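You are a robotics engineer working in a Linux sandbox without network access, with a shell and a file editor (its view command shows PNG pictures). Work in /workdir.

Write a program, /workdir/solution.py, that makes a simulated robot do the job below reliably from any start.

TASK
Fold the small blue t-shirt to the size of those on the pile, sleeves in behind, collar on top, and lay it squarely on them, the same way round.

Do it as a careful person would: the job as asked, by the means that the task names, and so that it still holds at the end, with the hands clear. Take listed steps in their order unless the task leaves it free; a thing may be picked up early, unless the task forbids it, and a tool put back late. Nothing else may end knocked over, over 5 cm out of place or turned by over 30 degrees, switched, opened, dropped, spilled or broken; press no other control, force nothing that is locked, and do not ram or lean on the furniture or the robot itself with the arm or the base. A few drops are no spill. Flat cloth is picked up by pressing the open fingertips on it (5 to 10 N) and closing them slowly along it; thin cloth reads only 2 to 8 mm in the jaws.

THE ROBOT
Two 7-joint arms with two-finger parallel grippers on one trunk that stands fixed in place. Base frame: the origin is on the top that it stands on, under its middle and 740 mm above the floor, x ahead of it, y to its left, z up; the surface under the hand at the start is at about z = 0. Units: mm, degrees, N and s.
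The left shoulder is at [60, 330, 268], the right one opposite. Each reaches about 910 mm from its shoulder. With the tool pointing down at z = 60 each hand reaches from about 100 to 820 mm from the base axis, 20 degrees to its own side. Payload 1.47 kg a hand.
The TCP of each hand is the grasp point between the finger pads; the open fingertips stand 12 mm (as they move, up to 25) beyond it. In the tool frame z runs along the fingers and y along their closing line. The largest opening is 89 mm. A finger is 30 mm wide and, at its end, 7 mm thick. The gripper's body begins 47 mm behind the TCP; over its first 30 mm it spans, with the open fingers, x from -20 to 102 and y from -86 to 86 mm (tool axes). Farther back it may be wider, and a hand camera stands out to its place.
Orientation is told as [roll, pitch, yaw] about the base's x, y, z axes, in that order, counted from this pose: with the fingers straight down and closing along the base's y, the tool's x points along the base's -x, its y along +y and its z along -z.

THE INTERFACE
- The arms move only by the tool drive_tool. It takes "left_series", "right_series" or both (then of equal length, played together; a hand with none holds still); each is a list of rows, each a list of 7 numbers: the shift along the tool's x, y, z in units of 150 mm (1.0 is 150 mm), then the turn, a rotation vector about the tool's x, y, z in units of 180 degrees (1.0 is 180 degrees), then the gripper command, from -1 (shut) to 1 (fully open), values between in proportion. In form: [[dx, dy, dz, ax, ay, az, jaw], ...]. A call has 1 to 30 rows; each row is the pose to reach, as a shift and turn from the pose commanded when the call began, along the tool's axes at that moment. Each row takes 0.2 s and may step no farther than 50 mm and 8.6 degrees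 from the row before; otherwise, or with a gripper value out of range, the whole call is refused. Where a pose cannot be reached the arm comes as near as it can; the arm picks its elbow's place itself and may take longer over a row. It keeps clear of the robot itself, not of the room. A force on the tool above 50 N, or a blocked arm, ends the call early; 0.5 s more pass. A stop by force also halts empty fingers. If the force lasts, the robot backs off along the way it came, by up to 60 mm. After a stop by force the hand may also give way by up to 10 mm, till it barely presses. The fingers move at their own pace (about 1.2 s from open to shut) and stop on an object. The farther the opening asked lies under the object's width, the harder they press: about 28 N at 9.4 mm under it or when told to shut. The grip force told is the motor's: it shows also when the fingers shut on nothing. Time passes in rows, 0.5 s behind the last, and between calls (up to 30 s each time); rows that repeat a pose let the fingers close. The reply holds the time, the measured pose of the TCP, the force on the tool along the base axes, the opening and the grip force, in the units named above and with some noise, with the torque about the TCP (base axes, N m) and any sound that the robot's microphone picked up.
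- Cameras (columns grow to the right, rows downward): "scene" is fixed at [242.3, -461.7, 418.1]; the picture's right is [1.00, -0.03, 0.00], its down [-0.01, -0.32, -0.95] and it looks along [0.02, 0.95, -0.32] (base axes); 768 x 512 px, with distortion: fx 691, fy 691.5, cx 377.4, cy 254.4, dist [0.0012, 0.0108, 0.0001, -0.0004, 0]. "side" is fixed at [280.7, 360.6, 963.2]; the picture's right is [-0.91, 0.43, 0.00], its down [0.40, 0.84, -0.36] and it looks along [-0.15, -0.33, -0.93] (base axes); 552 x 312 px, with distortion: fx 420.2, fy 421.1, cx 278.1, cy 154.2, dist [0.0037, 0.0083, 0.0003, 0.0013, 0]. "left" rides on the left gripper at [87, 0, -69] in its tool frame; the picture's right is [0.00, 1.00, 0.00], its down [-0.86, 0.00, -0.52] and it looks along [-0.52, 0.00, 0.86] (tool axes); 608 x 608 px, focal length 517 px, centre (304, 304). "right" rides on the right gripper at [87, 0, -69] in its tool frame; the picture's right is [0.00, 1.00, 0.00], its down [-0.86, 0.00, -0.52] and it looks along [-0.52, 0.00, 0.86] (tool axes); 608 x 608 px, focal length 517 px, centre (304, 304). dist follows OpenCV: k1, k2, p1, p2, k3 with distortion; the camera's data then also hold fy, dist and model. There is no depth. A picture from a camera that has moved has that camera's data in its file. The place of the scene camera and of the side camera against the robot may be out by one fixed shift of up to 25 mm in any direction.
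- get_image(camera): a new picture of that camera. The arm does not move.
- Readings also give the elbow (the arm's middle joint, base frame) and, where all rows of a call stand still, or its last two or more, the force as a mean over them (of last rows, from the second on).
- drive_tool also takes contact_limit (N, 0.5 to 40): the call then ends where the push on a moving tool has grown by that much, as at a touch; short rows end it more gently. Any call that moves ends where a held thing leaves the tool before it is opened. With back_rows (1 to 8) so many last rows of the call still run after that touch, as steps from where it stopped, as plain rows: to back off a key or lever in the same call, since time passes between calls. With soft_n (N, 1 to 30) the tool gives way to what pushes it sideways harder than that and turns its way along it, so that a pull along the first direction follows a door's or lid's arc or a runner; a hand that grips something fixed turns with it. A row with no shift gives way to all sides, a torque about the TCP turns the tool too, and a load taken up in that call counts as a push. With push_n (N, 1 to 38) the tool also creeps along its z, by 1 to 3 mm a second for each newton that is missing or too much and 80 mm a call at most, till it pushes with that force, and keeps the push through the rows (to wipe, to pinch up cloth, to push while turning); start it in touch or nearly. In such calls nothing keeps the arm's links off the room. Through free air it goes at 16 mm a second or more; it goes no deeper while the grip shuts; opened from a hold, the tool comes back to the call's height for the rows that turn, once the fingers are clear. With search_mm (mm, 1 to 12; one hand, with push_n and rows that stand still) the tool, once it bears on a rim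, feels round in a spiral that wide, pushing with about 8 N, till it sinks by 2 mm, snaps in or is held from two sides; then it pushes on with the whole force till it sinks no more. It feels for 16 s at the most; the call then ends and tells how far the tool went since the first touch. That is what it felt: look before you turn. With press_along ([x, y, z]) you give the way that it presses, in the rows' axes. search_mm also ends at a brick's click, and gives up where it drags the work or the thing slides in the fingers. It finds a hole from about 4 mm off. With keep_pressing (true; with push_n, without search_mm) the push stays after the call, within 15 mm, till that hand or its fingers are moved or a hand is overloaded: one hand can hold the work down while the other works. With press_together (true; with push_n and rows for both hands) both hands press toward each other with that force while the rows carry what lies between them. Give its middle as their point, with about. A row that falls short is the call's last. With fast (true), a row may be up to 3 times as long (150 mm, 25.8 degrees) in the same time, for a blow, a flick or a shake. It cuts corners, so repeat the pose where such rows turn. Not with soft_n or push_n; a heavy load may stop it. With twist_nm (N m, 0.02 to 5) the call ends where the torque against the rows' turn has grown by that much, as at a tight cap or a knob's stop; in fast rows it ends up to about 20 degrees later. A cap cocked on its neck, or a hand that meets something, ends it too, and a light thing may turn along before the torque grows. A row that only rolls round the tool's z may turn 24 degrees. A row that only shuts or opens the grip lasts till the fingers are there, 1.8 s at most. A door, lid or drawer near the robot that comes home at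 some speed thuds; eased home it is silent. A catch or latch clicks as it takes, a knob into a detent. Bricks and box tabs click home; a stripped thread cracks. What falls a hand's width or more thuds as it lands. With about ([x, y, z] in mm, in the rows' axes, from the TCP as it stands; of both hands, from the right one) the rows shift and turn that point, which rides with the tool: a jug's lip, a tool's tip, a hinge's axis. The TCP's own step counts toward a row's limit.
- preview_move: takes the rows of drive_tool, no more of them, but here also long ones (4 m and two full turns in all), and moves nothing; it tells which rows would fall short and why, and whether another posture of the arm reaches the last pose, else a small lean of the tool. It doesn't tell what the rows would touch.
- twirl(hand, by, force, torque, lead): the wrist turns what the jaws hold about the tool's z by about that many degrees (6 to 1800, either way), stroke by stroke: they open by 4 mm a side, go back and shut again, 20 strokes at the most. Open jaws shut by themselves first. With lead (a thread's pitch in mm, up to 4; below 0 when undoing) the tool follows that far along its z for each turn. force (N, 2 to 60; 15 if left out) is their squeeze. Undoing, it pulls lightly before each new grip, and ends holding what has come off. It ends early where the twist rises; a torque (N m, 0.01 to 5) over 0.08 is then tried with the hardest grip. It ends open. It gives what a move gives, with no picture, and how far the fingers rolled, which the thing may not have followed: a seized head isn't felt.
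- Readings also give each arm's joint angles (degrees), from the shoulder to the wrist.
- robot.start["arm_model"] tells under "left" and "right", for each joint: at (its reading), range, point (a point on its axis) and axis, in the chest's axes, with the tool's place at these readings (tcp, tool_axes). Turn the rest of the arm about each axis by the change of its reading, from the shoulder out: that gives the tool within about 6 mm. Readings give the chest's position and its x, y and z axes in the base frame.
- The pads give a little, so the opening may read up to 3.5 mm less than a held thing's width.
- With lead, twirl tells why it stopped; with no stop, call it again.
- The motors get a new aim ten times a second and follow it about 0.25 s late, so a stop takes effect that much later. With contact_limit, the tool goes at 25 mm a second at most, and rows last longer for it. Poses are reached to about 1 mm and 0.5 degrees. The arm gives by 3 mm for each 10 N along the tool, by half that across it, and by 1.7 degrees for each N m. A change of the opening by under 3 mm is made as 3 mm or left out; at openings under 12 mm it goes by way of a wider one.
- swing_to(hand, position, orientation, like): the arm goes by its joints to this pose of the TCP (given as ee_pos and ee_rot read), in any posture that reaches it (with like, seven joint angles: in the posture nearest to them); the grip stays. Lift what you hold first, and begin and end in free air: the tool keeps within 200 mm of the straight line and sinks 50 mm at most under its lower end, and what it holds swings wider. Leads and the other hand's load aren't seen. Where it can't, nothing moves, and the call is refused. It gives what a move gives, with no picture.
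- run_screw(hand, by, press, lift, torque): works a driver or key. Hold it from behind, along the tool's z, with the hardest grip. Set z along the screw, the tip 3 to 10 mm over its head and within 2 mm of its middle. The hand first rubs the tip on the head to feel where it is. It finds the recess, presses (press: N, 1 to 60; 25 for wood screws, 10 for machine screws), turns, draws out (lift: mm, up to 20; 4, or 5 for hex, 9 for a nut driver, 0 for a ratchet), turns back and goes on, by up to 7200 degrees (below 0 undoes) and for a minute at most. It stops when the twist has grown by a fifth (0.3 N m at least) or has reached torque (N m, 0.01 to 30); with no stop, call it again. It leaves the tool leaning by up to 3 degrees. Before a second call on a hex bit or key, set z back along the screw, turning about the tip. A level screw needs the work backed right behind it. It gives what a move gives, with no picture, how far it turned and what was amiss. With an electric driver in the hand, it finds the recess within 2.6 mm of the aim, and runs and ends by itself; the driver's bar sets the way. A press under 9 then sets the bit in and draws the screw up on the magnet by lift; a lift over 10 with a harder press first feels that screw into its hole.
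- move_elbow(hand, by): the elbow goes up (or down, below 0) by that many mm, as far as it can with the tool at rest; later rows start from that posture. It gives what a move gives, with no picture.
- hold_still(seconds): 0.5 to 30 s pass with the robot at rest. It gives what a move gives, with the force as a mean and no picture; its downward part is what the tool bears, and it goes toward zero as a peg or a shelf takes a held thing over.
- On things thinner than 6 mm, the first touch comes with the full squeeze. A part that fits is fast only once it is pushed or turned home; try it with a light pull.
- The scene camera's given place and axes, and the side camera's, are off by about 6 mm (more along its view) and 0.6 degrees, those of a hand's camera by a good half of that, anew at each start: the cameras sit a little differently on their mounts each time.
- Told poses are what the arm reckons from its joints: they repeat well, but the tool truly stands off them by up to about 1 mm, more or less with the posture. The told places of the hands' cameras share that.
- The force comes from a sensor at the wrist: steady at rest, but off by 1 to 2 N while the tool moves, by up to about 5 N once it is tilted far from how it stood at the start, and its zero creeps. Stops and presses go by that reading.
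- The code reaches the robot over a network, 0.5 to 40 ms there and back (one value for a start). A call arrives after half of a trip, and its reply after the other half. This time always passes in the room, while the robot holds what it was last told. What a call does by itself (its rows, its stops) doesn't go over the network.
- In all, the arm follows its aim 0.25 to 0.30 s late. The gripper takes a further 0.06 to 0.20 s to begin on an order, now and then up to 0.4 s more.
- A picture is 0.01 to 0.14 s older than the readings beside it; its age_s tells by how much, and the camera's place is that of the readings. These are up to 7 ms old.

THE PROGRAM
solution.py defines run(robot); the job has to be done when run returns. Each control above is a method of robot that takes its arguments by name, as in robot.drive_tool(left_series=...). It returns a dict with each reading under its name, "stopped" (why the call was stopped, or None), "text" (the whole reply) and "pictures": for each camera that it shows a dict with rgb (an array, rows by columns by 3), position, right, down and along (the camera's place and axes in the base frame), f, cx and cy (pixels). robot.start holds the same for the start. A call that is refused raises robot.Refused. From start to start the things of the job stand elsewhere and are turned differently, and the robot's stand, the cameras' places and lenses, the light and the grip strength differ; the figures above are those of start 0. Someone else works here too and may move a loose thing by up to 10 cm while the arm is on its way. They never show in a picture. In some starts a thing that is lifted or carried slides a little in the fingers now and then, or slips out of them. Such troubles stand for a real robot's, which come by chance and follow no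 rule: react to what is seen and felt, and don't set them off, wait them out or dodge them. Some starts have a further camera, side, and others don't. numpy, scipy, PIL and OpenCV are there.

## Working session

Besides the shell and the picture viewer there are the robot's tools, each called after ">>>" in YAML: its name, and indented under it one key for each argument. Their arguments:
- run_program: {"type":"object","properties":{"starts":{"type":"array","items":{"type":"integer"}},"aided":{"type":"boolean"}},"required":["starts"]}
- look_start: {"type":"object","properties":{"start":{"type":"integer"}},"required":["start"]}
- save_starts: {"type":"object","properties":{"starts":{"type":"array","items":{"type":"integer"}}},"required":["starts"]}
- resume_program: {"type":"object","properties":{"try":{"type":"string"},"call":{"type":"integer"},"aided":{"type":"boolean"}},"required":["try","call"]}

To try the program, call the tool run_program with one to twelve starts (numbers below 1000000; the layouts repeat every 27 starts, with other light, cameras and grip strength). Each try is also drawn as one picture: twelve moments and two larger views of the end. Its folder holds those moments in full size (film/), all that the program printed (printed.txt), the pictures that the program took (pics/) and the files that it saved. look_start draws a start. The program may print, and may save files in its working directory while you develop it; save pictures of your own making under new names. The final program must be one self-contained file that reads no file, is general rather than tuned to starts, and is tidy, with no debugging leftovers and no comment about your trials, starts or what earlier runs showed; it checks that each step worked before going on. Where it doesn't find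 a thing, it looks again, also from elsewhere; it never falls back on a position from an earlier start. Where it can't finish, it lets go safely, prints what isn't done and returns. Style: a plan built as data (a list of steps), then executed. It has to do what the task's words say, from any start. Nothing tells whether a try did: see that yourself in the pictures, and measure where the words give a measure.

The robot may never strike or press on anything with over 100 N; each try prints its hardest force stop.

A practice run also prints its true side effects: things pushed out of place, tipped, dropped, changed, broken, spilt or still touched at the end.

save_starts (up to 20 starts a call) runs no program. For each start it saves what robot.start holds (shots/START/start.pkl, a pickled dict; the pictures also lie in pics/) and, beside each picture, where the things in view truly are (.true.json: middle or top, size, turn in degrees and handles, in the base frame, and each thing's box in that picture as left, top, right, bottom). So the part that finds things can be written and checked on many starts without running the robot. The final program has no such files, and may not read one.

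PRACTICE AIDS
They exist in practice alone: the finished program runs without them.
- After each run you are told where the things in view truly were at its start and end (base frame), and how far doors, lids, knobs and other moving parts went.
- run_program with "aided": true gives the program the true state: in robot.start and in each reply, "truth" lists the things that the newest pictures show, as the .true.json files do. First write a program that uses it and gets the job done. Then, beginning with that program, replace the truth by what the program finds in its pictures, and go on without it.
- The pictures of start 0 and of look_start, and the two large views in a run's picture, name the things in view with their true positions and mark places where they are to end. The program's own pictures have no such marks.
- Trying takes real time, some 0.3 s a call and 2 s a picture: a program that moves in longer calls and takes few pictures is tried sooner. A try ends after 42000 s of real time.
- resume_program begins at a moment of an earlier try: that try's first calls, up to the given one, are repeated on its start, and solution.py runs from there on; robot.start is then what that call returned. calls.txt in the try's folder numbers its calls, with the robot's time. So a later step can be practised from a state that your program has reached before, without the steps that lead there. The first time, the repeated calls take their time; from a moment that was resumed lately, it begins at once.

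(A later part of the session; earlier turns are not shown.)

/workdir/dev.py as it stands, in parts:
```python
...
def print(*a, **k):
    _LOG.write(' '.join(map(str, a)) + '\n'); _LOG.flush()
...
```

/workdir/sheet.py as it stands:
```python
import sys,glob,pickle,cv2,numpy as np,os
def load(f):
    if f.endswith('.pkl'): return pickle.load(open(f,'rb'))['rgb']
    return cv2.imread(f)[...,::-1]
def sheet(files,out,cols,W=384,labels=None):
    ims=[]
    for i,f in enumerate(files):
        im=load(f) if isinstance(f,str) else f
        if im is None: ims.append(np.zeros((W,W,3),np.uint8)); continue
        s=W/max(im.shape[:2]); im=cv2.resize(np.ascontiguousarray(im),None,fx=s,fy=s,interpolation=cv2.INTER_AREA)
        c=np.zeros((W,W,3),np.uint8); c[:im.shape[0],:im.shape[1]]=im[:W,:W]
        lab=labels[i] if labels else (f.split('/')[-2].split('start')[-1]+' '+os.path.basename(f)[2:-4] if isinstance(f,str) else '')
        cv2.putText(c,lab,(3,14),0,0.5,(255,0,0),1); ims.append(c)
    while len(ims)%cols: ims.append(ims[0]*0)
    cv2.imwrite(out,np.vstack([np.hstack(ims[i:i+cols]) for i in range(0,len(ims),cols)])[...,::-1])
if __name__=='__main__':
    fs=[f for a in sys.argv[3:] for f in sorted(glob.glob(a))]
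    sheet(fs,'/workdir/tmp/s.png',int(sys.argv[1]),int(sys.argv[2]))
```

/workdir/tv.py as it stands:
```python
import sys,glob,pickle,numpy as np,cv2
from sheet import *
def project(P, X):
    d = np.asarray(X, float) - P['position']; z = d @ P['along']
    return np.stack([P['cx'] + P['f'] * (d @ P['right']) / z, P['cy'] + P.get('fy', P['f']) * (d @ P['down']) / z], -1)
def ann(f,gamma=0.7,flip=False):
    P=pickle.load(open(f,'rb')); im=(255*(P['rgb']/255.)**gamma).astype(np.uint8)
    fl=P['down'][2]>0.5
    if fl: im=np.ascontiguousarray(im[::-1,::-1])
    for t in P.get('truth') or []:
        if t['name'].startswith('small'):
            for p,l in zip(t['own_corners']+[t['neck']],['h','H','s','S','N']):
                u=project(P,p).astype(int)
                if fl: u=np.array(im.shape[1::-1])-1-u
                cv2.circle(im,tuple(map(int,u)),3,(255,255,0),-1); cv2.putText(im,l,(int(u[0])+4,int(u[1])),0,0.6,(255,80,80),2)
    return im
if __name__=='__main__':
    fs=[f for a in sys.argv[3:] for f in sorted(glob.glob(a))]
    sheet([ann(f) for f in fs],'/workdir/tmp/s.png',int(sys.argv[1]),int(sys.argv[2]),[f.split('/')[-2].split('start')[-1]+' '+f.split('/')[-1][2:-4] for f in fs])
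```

View /workdir/tmp/s.png

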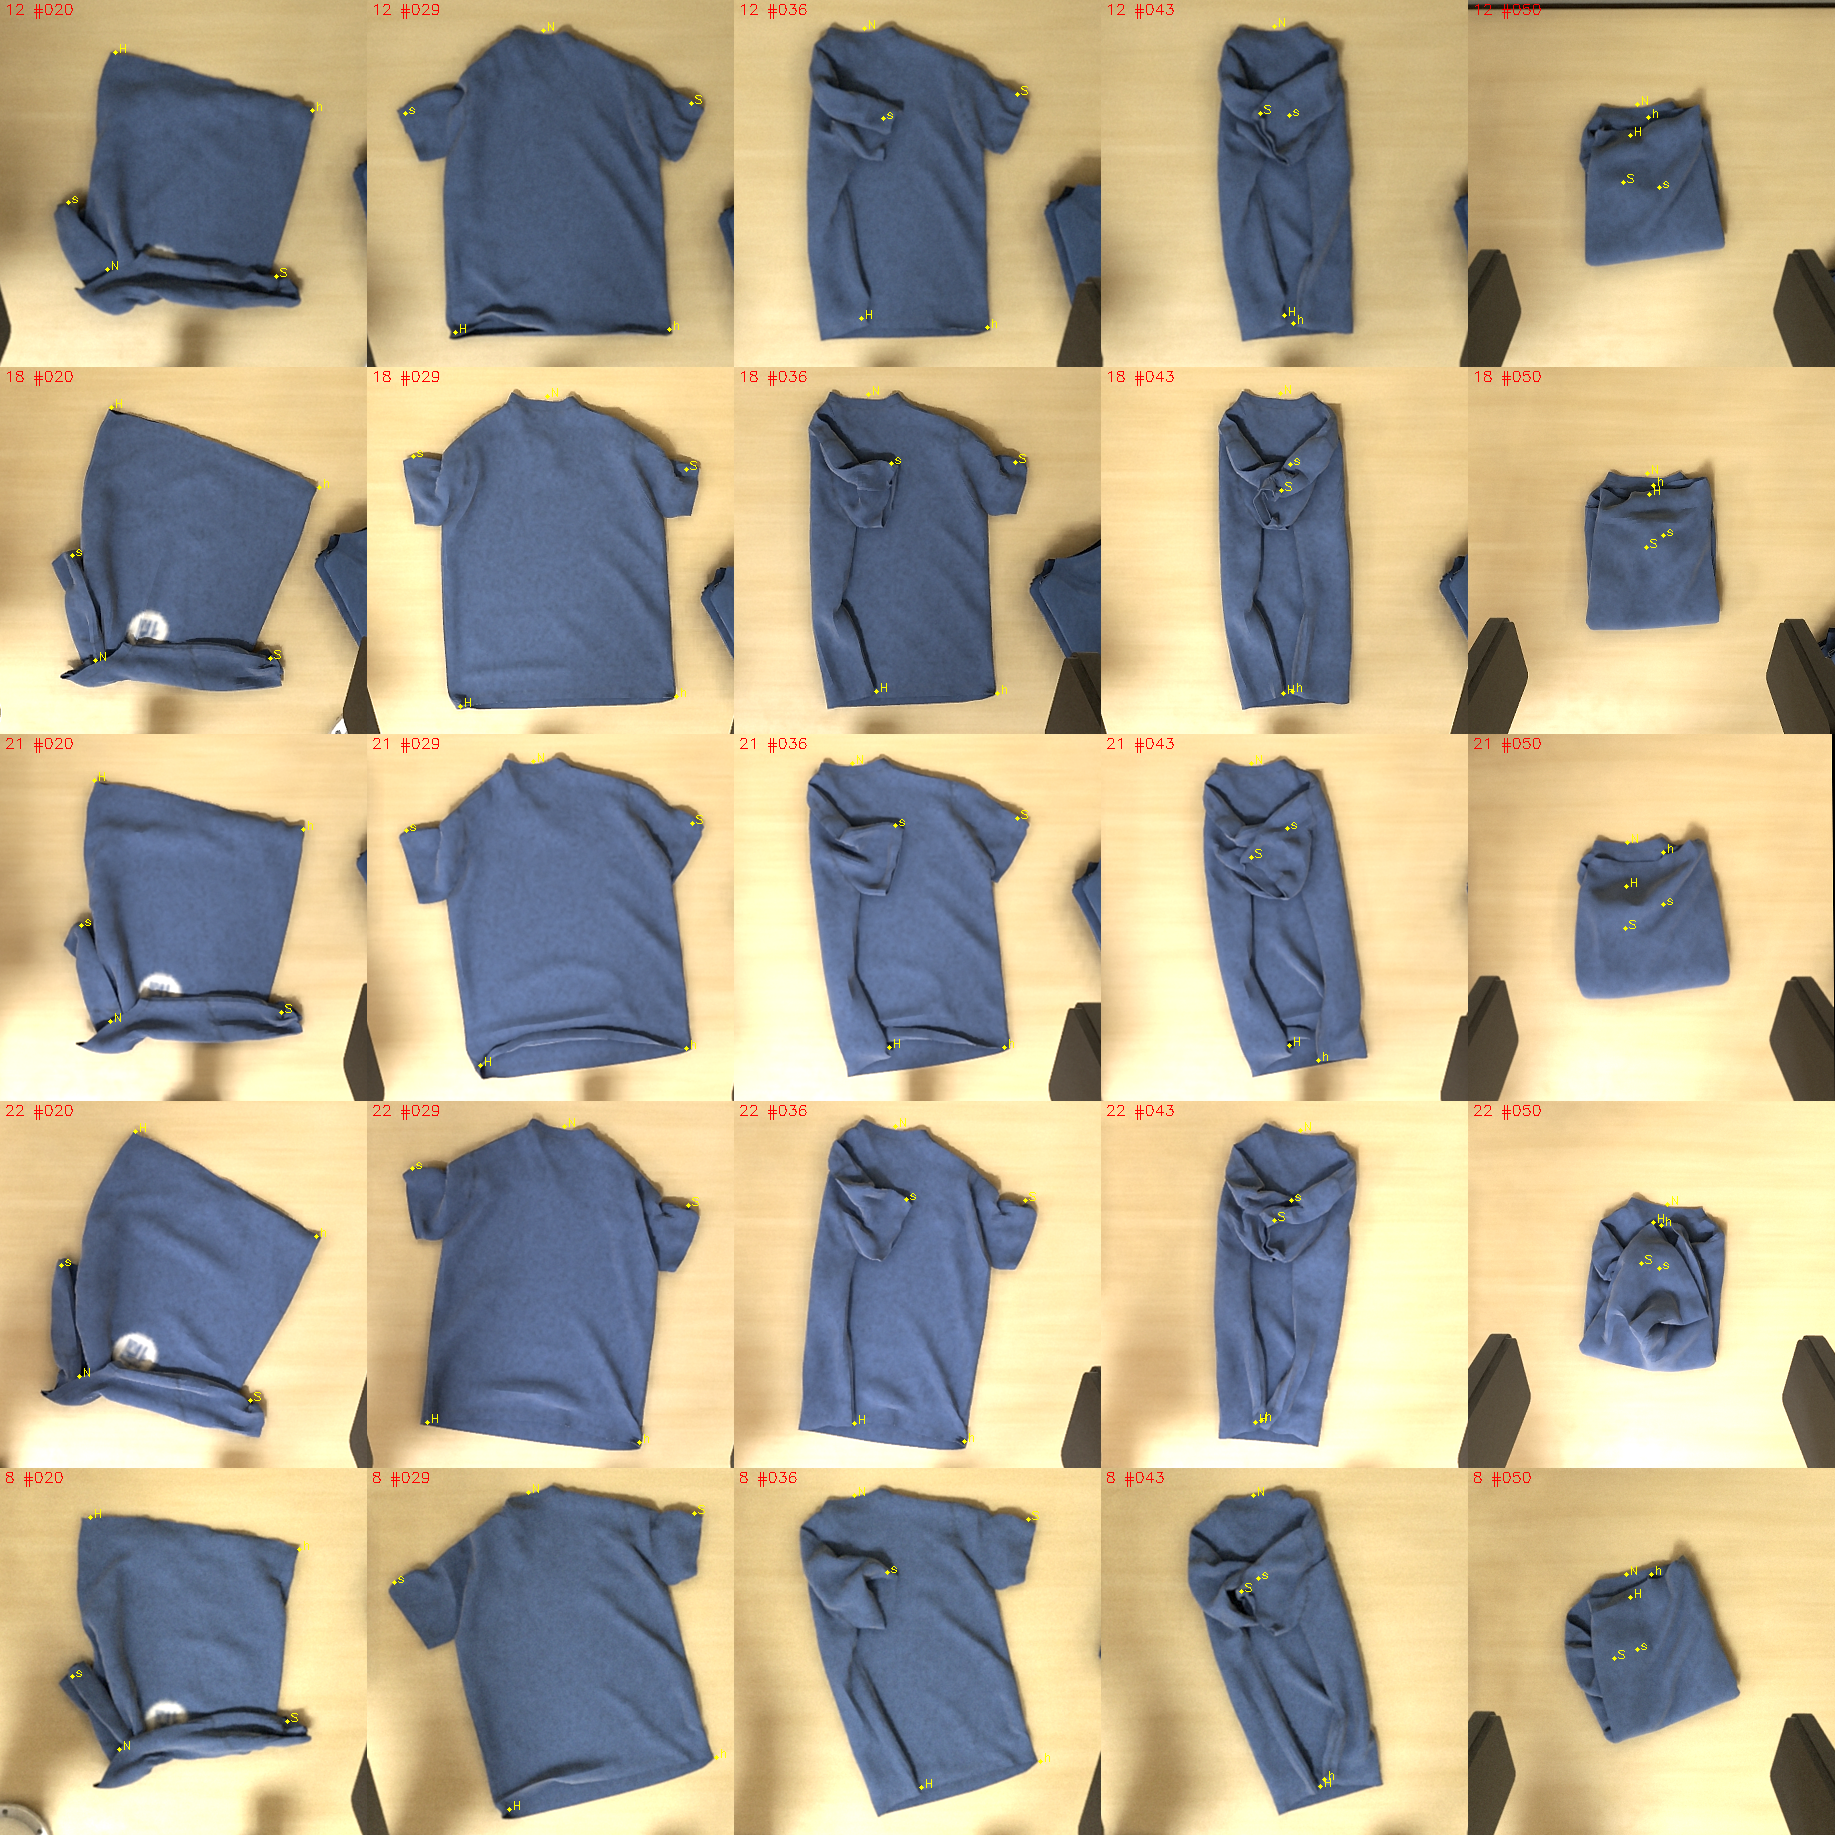

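```bash
cd /workdir && ls runs/011_start18/ | tr '\n' ' '; ls runs/011_start18/film; sed -n '/^STEP lay the shirt/,$p' runs/011_start18/log.txt | cut -c1-250; sed -n '/^STEP lay the shirt/,$p' runs/011_start21/log.txt | cut -c1-250
```

```text
calls.txt film film.png log.txt pics printed.txt solution.py v_002_survey_left.pkl v_003_survey_right.pkl v_005_survey_left.pkl v_007_find_pile_right.pkl v_009_find_pile_right.pkl v_011_find_shirt_right.pkl v_020_find_shirt_right.pkl v_029_find_shirt_right.pkl v_036_find_shirt_right.pkl v_043_find_shirt_right.pkl v_050_find_shirt_right.pkl v_052_find_pile_right.pkl v_058_stack_scene.pkl v_062_stack_right.pkl v_063_stack_scene.pkl 00_0s.png
01_14s.png
02_29s.png
03_42s.png
04_54s.png
05_66s.png
06_71s.png
07_85s.png
08_101s.png
09_115s.png
10_123s.png
11_123s.png
STEP lay the shirt on the pile
#51 [2319s t=100.5] travel n=4 l:[310 332 480.3] [0 -0 -180] F[0.1, -0.4, 0.2] o88.9 g0.1 r:[248 -364 374.7] [0 31 -180] F[0.1, -0.1, 0.3] o88.5 g0.1
      T [561 -28 4] [548 -22 3] [492 -41 6] [475 -18 33] [578 -19 2] 0.26 43.0 q [-16 -35 8 105 5 110 -8] [9 -86 -8 152 -11 83 5]
#52 pic find_pile right
STACK 21 right 9.0 215.0 [[557, -19, 24, -88, 0, 0, 0], [458, -23, 146, -88, 0, 0, 0], [396, -26, 284, -88, 0, 0, 0], [197, -407, 279, 116, 0, 0, 0], [200, -411, 232, 116, -9, 9, 0], [287, -363, 156, 116, 0, 0, 0], [343, -337, 99, 116, -13, 0, 30], [
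#53 [2329s t=103.2] travel n=6 l:[311 331 480.1] [0 -0 -180] F[0.3, -0.3, 0.0] o88.9 g0.0 r:[556 -20 133.4] [0 0 93] F[-0.2, 0.0, 0.0] o58.5 g0.1
      T [561 -28 4] [548 -22 3] [492 -41 6] [475 -18 33] [578 -19 2] 0.26 43.0 q [-16 -35 8 105 5 110 -7] [4 32 34 95 -20 59 132]
#54 [2363s t=105.1] pinch n=3 r:[556 -19 45.4] [0 0 93] F[0.0, 0.0, 0.1] o58.5 g0.2
      T [561 -28 3] [548 -22 4] [492 -41 6] [475 -18 33] [578 -19 2] 0.26 41.0 q [-16 -35 8 105 5 110 -7] [7 39 29 98 -24 49 135]
#55 [2499s t=108.3] pinch n=5 r:[557 -19 30.2] [0 0 93] F[-2.2, -1.5, 8.5] o3.5 g24.2
      T [558 -27 2] [561 -22 1] [502 -39 5] [494 -14 26] [588 -19 2] 0.25 43.0 q [-16 -35 8 105 5 110 -7] [8 41 28 98 -25 47 135]
#56 [2704s t=114.8] stack n=30 r:[220 -363 277.2] [-0 0 -88] F[0.2, 0.2, -0.4] o3.5 g23.8
      T [218 -358 248] [205 -323 174] [314 -210 6] [282 -209 33] [301 -124 2] 0.26 271.0 q [-16 -35 8 105 5 110 -7] [33 -75 -22 153 -21 101 -68]
#57 [2748s t=116.0] stack n=3 r:[196 -408 277.2] [-0 0 -64] F[0.2, -0.1, -0.4] o3.5 g23.9
      T [193 -404 248] [169 -378 173] [288 -235 11] [252 -230 32] [274 -151 2] 0.25 271.0 q [-16 -35 8 105 5 110 -7] [38 -86 -27 151 -29 112 -92]
#58 pic stack scene
#59 [2847s t=118.8] put_down n=11 r:[341 -338 98.2] [-12 6 -64] F[-0.8, -0.4, 1.1] o3.5 g23.4
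      T [332 -334 71] [285 -444 75] [288 -235 10] [252 -231 31] [274 -151 2] 0.29 121.0 q [-16 -35 8 105 5 110 -7] [75 -52 -75 149 -48 75 -77]
#60 [2921s t=121.5] put_down n=8 r:[363 -322 207.4] [12 -6 -64] F[0.1, -0.1, 0.0] o29.6 g0.1
      T [343 -335 78] [294 -441 74] [288 -235 9] [252 -231 31] [274 -151 2] 0.29 116.0 q [-16 -35 8 105 5 110 -7] [59 -66 -46 157 -51 74 -73]
#61 [2927s t=123.4] travel n=6 l:[311 331 480.1] [0 -0 -180] F[0.2, -0.2, -0.1] o88.9 g0.1 r:[246 -364 374.7] [0 31 180] F[-0.2, -0.1, 0.2] o88.9 g0.2
      T [343 -335 78] [294 -441 74] [288 -235 9] [252 -231 31] [274 -151 2] 0.29 116.0 q [-16 -35 8 105 5 110 -7] [17 -88 -9 152 -17 86 11]
#62 pic stack right
#63 pic stack scene
STEP lay the shirt on the pile
#51 [2407s t=104.6] travel n=4 l:[311 334 477.1] [1 0 180] F[0.0, 0.4, 0.0] o88.4 g0.1 r:[309 -352 374.9] [-0 31 180] F[0.2, 0.0, 0.2] o88.8 g0.0
      T [549 4 9] [501 55 11] [476 4 10] [443 56 21] [563 54 2] 0.28 49.0 q [40 -39 -20 105 -13 112 19] [-18 -72 4 151 13 72 -17]
#52 pic find_pile right
STACK 21 right 11.0 217.0 [[370, 19, 24, -85, 0, 0, 0], [475, 27, 154, -85, 0, 0, 0], [541, 33, 298, -85, 0, 0, 0], [443, -308, 293, 114, 0, 0, 0], [448, -306, 243, 114, 0, 0, 0], [350, -350, 165, 114, 0, 0, 0], [291, -380, 102, 114, -13, 0, 30], [25
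#53 [2415s t=107.1] travel n=5 l:[310 333 476.8] [0 -0 180] F[0.1, 0.0, 0.0] o88.4 g0.0 r:[370 18 134.4] [0 -0 95] F[0.3, 0.2, 0.2] o58.0 g0.0
      T [549 4 9] [501 55 11] [476 4 10] [443 56 21] [563 54 2] 0.28 49.0 q [40 -39 -20 105 -13 112 19] [-55 -56 88 121 59 75 92]
#54 [2431s t=108.2] pinch n=3 r:[370 17 47.5] [0 -0 95] F[0.3, -0.1, -0.2] o58.0 g0.0
      T [548 4 9] [501 55 11] [476 5 10] [443 56 21] [563 54 2] 0.28 49.0 q [40 -39 -20 105 -13 112 19] [-60 -59 101 124 68 66 89]
#55 [2572s t=111.6] pinch n=5 r:[371 17 30.0] [0 -0 95] F[-0.6, -0.8, 6.7] o4.4 g27.6
      T [544 1 11] [498 57 12] [474 4 10] [441 56 20] [563 54 2] 0.26 47.0 q [40 -39 -20 105 -13 112 19] [-62 -60 103 124 70 64 88]
#56 [2764s t=119.0] stack n=30 r:[458 -253 290.9] [-0 0 -97] F[0.4, 0.3, -0.3] o4.0 g27.8
      T [426 -212 73] [388 -276 69] [465 -220 96] [443 -273 118] [456 -271 35] 0.12 283.0 q [40 -39 -20 105 -13 112 19] [-44 -22 47 121 17 75 -86]
#57 [2805s t=120.3] stack n=4 r:[441 -308 290.3] [0 -0 -66] F[0.1, 0.0, -0.7] o4.0 g28.4
      T [396 -293 73] [392 -363 68] [435 -281 80] [441 -327 108] [463 -316 33] 0.13 282.0 q [40 -39 -20 105 -13 112 19] [-37 -23 34 125 13 75 -123]
#58 pic stack scene
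#59 [2905s t=123.5] put_down n=13 r:[290 -379 100.0] [-12 5 -66] F[1.1, 0.4, 1.0] o4.0 g28.0
      T [389 -297 64] [386 -372 68] [429 -291 68] [422 -335 72] [475 -323 43] 0.24 113.0 q [40 -39 -20 105 -13 112 19] [-38 -28 30 162 13 57 -136]
#60 [2969s t=125.7] put_down n=5 r:[257 -394 209.3] [-12 5 -66] F[0.2, 0.1, 0.2] o30.0 g0.0
      T [389 -297 64] [387 -373 67] [425 -293 66] [419 -337 70] [474 -324 44] 0.25 112.0 q [40 -39 -20 105 -13 112 19] [-39 -46 21 154 9 82 -143]
#61 [2975s t=127.5] travel n=6 l:[310 333 476.8] [0 -0 180] F[0.0, 0.1, 0.0] o88.4 g0.1 r:[308 -350 374.2] [-0 31 180] F[0.5, 0.0, 0.0] o88.8 g0.0
      T [389 -297 64] [387 -373 67] [425 -293 66] [419 -337 70] [474 -324 44] 0.25 112.0 q [40 -39 -20 105 -13 112 19] [-52 -78 15 149 37 85 -42]
#62 pic stack right
#63 pic stack scene
```

```bash
cd /workdir && rm -f tmp/s.png && python tv.py 3 620 'runs/011_start18/v_*stack_scene*' $(ls runs/011_start18/v_*stack_right* | tail -1) 'runs/011_start21/v_*stack_scene*' $(ls runs/011_start21/v_*stack_right* | tail -1) 'runs/011_start8/v_*stack_scene*' $(ls runs/011_start8/v_*stack_right* | tail -1)
```

```text
(no output)
```

View /workdir/tmp/s.png

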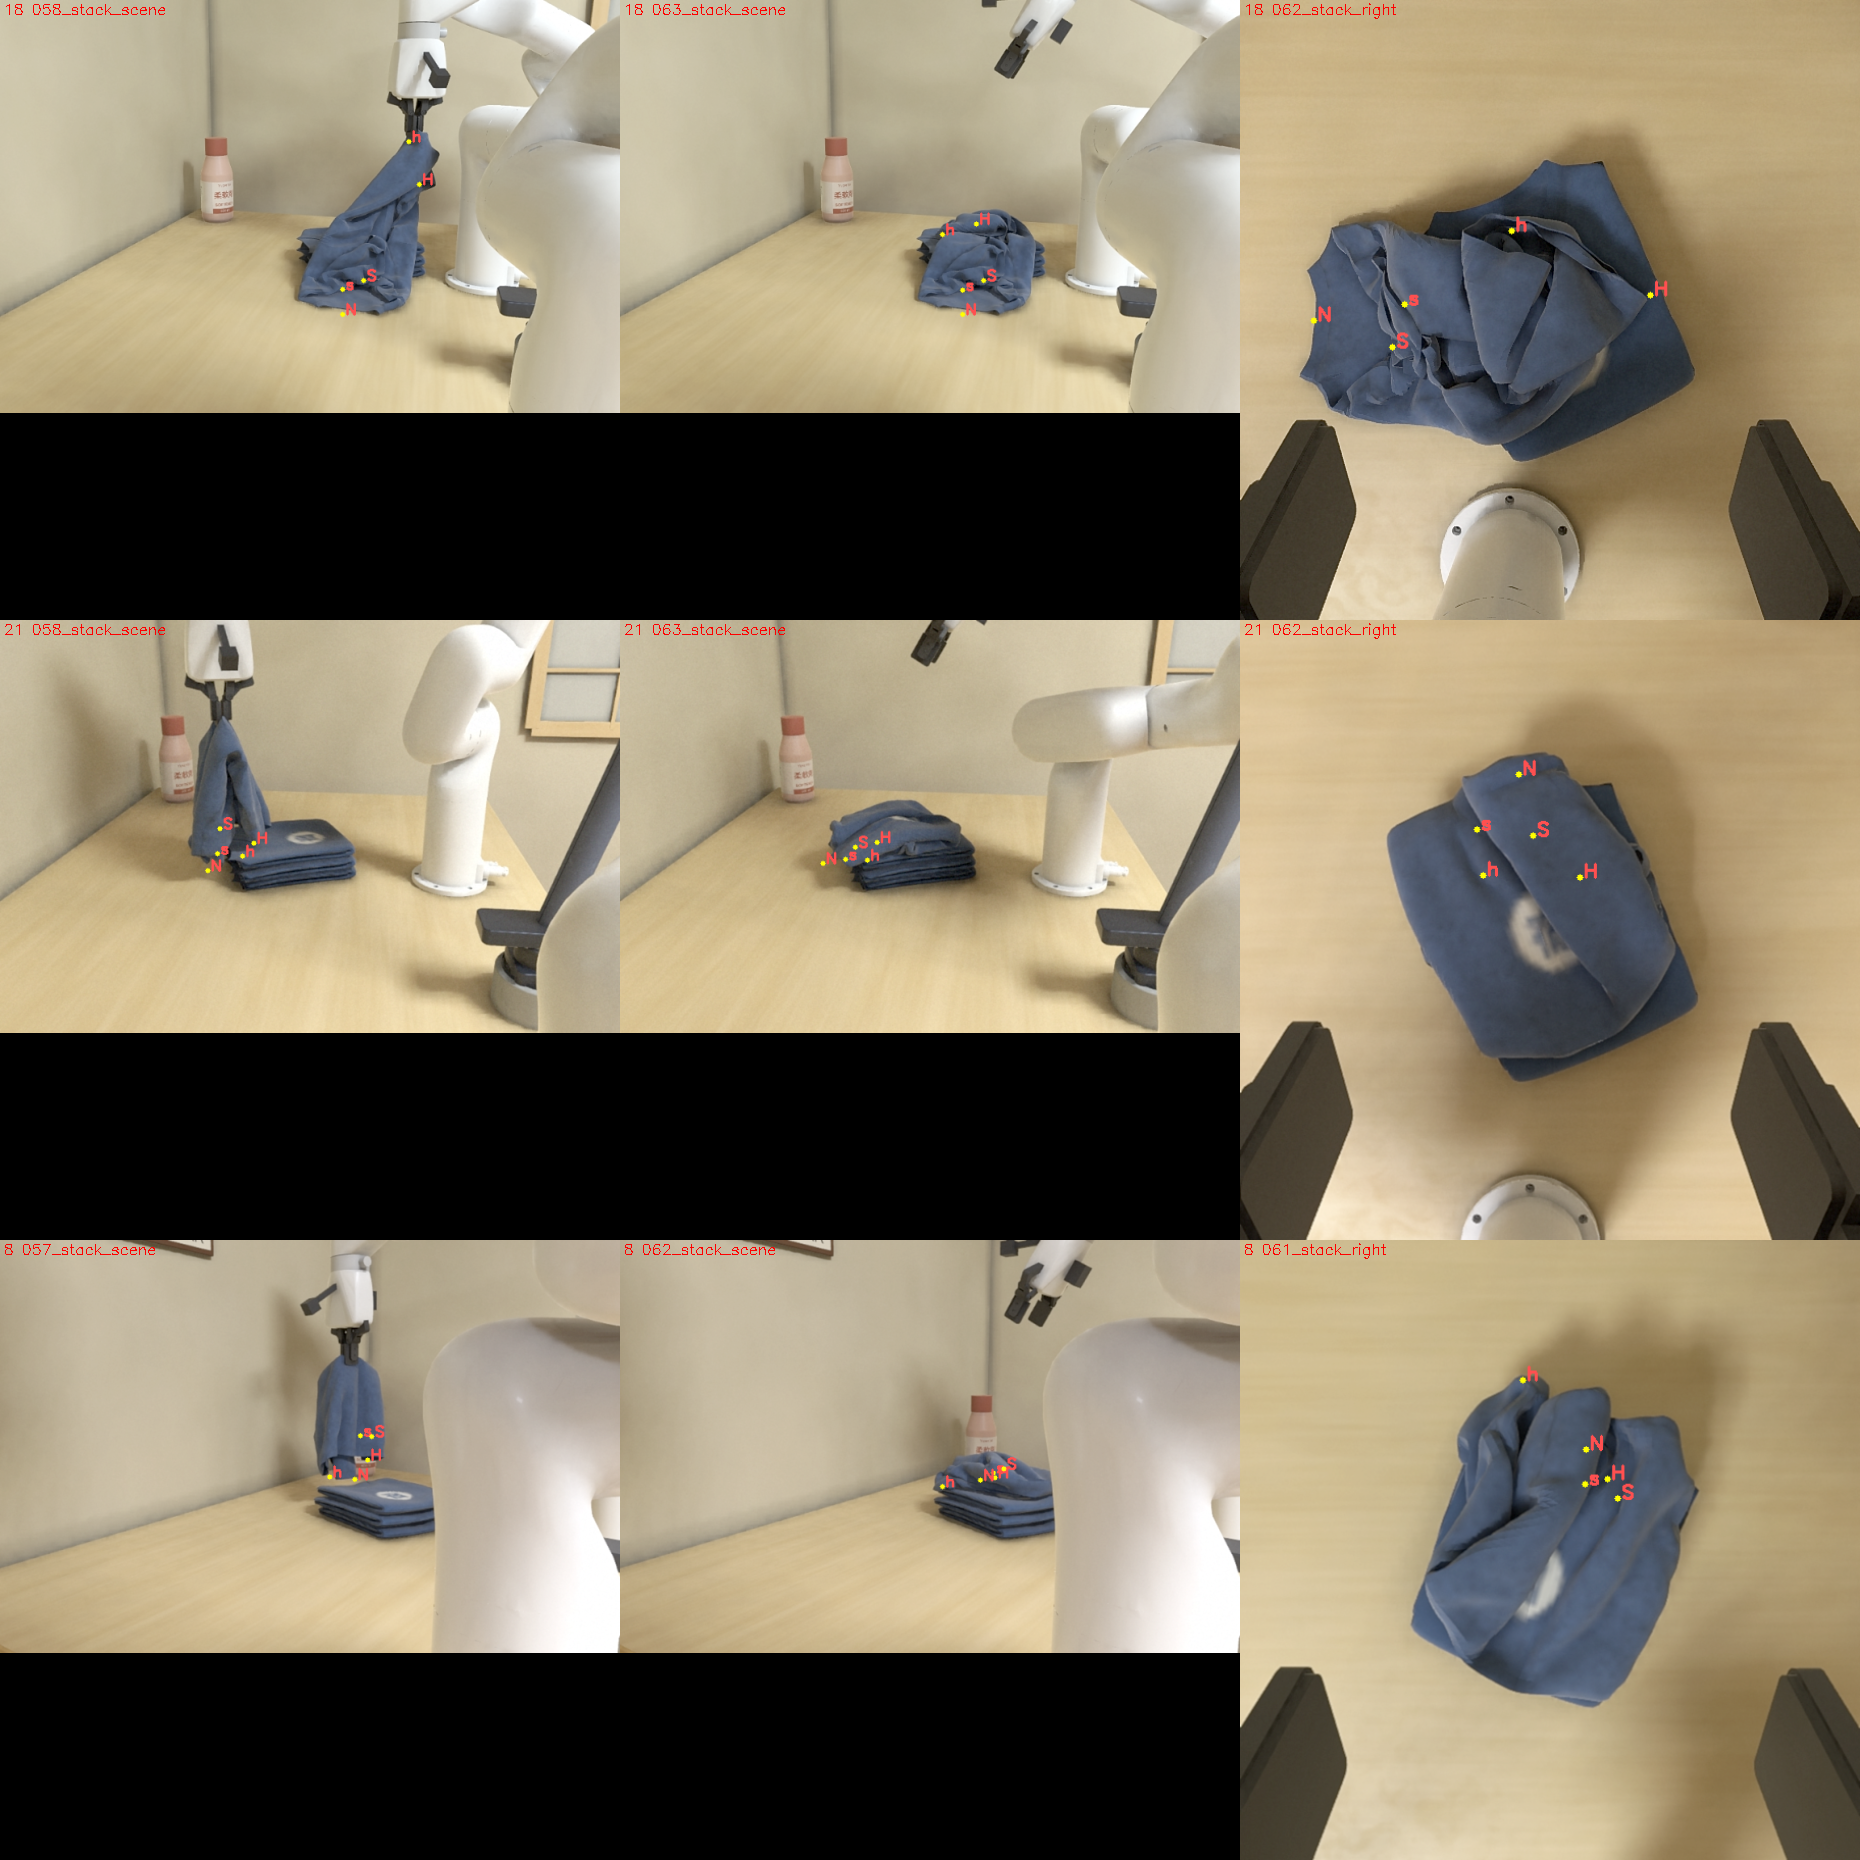

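```bash
cd /workdir && for s in 24 12 18 21 22 3 8 2 9 15 0 5; do echo "== $s"; grep -E "^(STEP fold|STEP lay|STATE|HEM|TIPS|LAY|FIT|    NOTE|    STOP|#.*pinch n=5)" runs/011_start$s/log.txt | grep -v "changed by as much" | python -c "
import sys,re
out=[]
for l in sys.stdin:
    l=l.strip()
    if 'pinch n=5' in l: out.append('('+' '.join(f'z{a} o{b}' for a,b in re.findall(r' ([\d.]+)\] \[[^\]]*\] F\[[^\]]*\] o([\d.-]+)',l))+')')
    elif l[:4]=='STEP': out.append('|')
    elif l[:5]=='STATE': out.append('m'+l.split('misfit ')[1].replace(' sleeves ','/'))
    elif l[:3]=='FIT': out.append('F'+l.split()[1])
    elif l[:3] in('HEM','TIP'): out.append(l[0])
    elif l[:3]=='LAY': out.append('L'+l.split()[2]+':'+l.split()[3][:4])
    else: out.append('\n   !!'+l[:150]+'\n  ')
print(' '.join(out))"; done; rm -f tmp/s.png; python stg.py 011 1 7 0.62 24 3 9 15 0 5
```

```text
== 24
== 12
L{'bite'::34} m45.6/-52.0 T (z26.9 o4.5 z27.8 o6.3) L265:11.5 m18.16/-10.0 H (z26.6 o3.6 z28.0 o3.6) L267:11.5 m0.84/50.0 | F25 (z27.6 o2.7 z26.1 o2.7) | F25 (z27.1 o2.7 z25.9 o3.3) | F22 (z29.0 o2.4 z28.4 o2.4) | (z29.5 o2.1)
== 18
== 21
L{'by_fold'::1} m45.85/-50.0 T (z26.7 o4.8 z28.7 o6.4) L266:11.5 m18.16/-14.0 H (z27.0 o2.8 z29.1 o3.6) L266:11.5 m0.47/46.0 | F22 (z26.3 o2.8 z28.5 o2.4) | F22 (z27.3 o2.4 z28.3 o2.4) | F22 (z27.7 o2.0 z29.0 o2.8) | (z30.0 o4.4)
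== 22
L{'one_hand'::1} m45.56/-52.0 T (z26.9 o5.4 z27.8 o6.1) L269:11.5 m18.16/-6.0 H (z26.9 o3.1 z26.9 o3.7) L266:11.5 m0.31/48.0 | F25 (z26.8 o2.7 z26.9 o2.4) | F22 (z27.2 o3.1 z26.8 o3.1) | F25 (z29.0 o2.0) | (z28.7 o2.0)
== 3
L{'by_fold'::1, m45.6/-50.0 T (z27.1 o3.9 z27.7 o6.3) L269:11.2 
   !!NOTE left hand out of reach, approached as far as the arm can: row 4 (row 4: the arm would meet the robot's body; short by 4.0 mm and 3.0 degrees)
   m18.16/-18.0 H (z27.1 o3.3 z27.2 o3.9) L264:11.2 m1.14/40.0 H (z29.3 o3.3 z27.1 o2.7) L276:11.2 
   !!NOTE left hand out of reach, approached as far as the arm can: row 5 (row 5: the arm would meet the robot's body; short by 14.0 mm and 9.0 degrees)
   m0.54/12.0 | F25 (z27.1 o2.4 z27.4 o2.4) | F25 (z30.2 o4.5 z27.0 o3.9) | F25 (z28.7 o1.5) | (z28.9 o3.9)
== 8
L{'by_fold'::1, m50.44/-40.0 T (z27.0 o4.3 z27.4 o6.8) L259:7.75 m18.16/-8.0 H (z27.0 o2.7 z27.0 o3.2) L280:9.78 m0.59/66.0 | F21 (z27.2 o2.4 z27.2 o2.4) | F25 (z26.8 o3.5 z27.0 o2.4) | F22 (z28.4 o1.9 z29.2 o2.4) | (z29.9 o4.1)
== 2
L{'bite'::34, m43.22/-50.0 T (z26.8 o4.5 z27.4 o4.8) L280:11.2 m10.56/-14.0 H (z27.1 o1.9 z27.2 o3.2) L282:11.2 m0.6/46.0 | F25 (z27.6 o6.4 z27.0 o3.2) | F25 (z27.2 o3.2 z27.2 o3.5) | F25 (z28.9 o2.9) | (z27.2 o0.0)
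== 9
== 15
== 0
== 5Traceback (most recent call last):
  File "<string>", line 11, in <module>
    elif l[:3]=='LAY': out.append('L'+l.split()[2]+':'+l.split()[3][:4])
                                                       ~~~~~~~~~^^^
IndexError: list index out of range
Traceback (most recent call last):
  File "<string>", line 11, in <module>
    elif l[:3]=='LAY': out.append('L'+l.split()[2]+':'+l.split()[3][:4])
                                                       ~~~~~~~~~^^^
IndexError: list index out of range
Traceback (most recent call last):
  File "<string>", line 11, in <module>
    elif l[:3]=='LAY': out.append('L'+l.split()[2]+':'+l.split()[3][:4])
                                                       ~~~~~~~~~^^^
IndexError: list index out of range
Traceback (most recent call last):
  File "<string>", line 11, in <module>
    elif l[:3]=='LAY': out.append('L'+l.split()[2]+':'+l.split()[3][:4])
                                                       ~~~~~~~~~^^^
IndexError: list index out of range
Traceback (most recent call last):
  File "<string>", line 11, in <module>
    elif l[:3]=='LAY': out.append('L'+l.split()[2]+':'+l.split()[3][:4])
                                                       ~~~~~~~~~^^^
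IndexError: list index out of range
Traceback (most recent call last):
  File "<string>", line 11, in <module>
    elif l[:3]=='LAY': out.append('L'+l.split()[2]+':'+l.split()[3][:4])
                                                       ~~~~~~~~~^^^
IndexError: list index out of range
```

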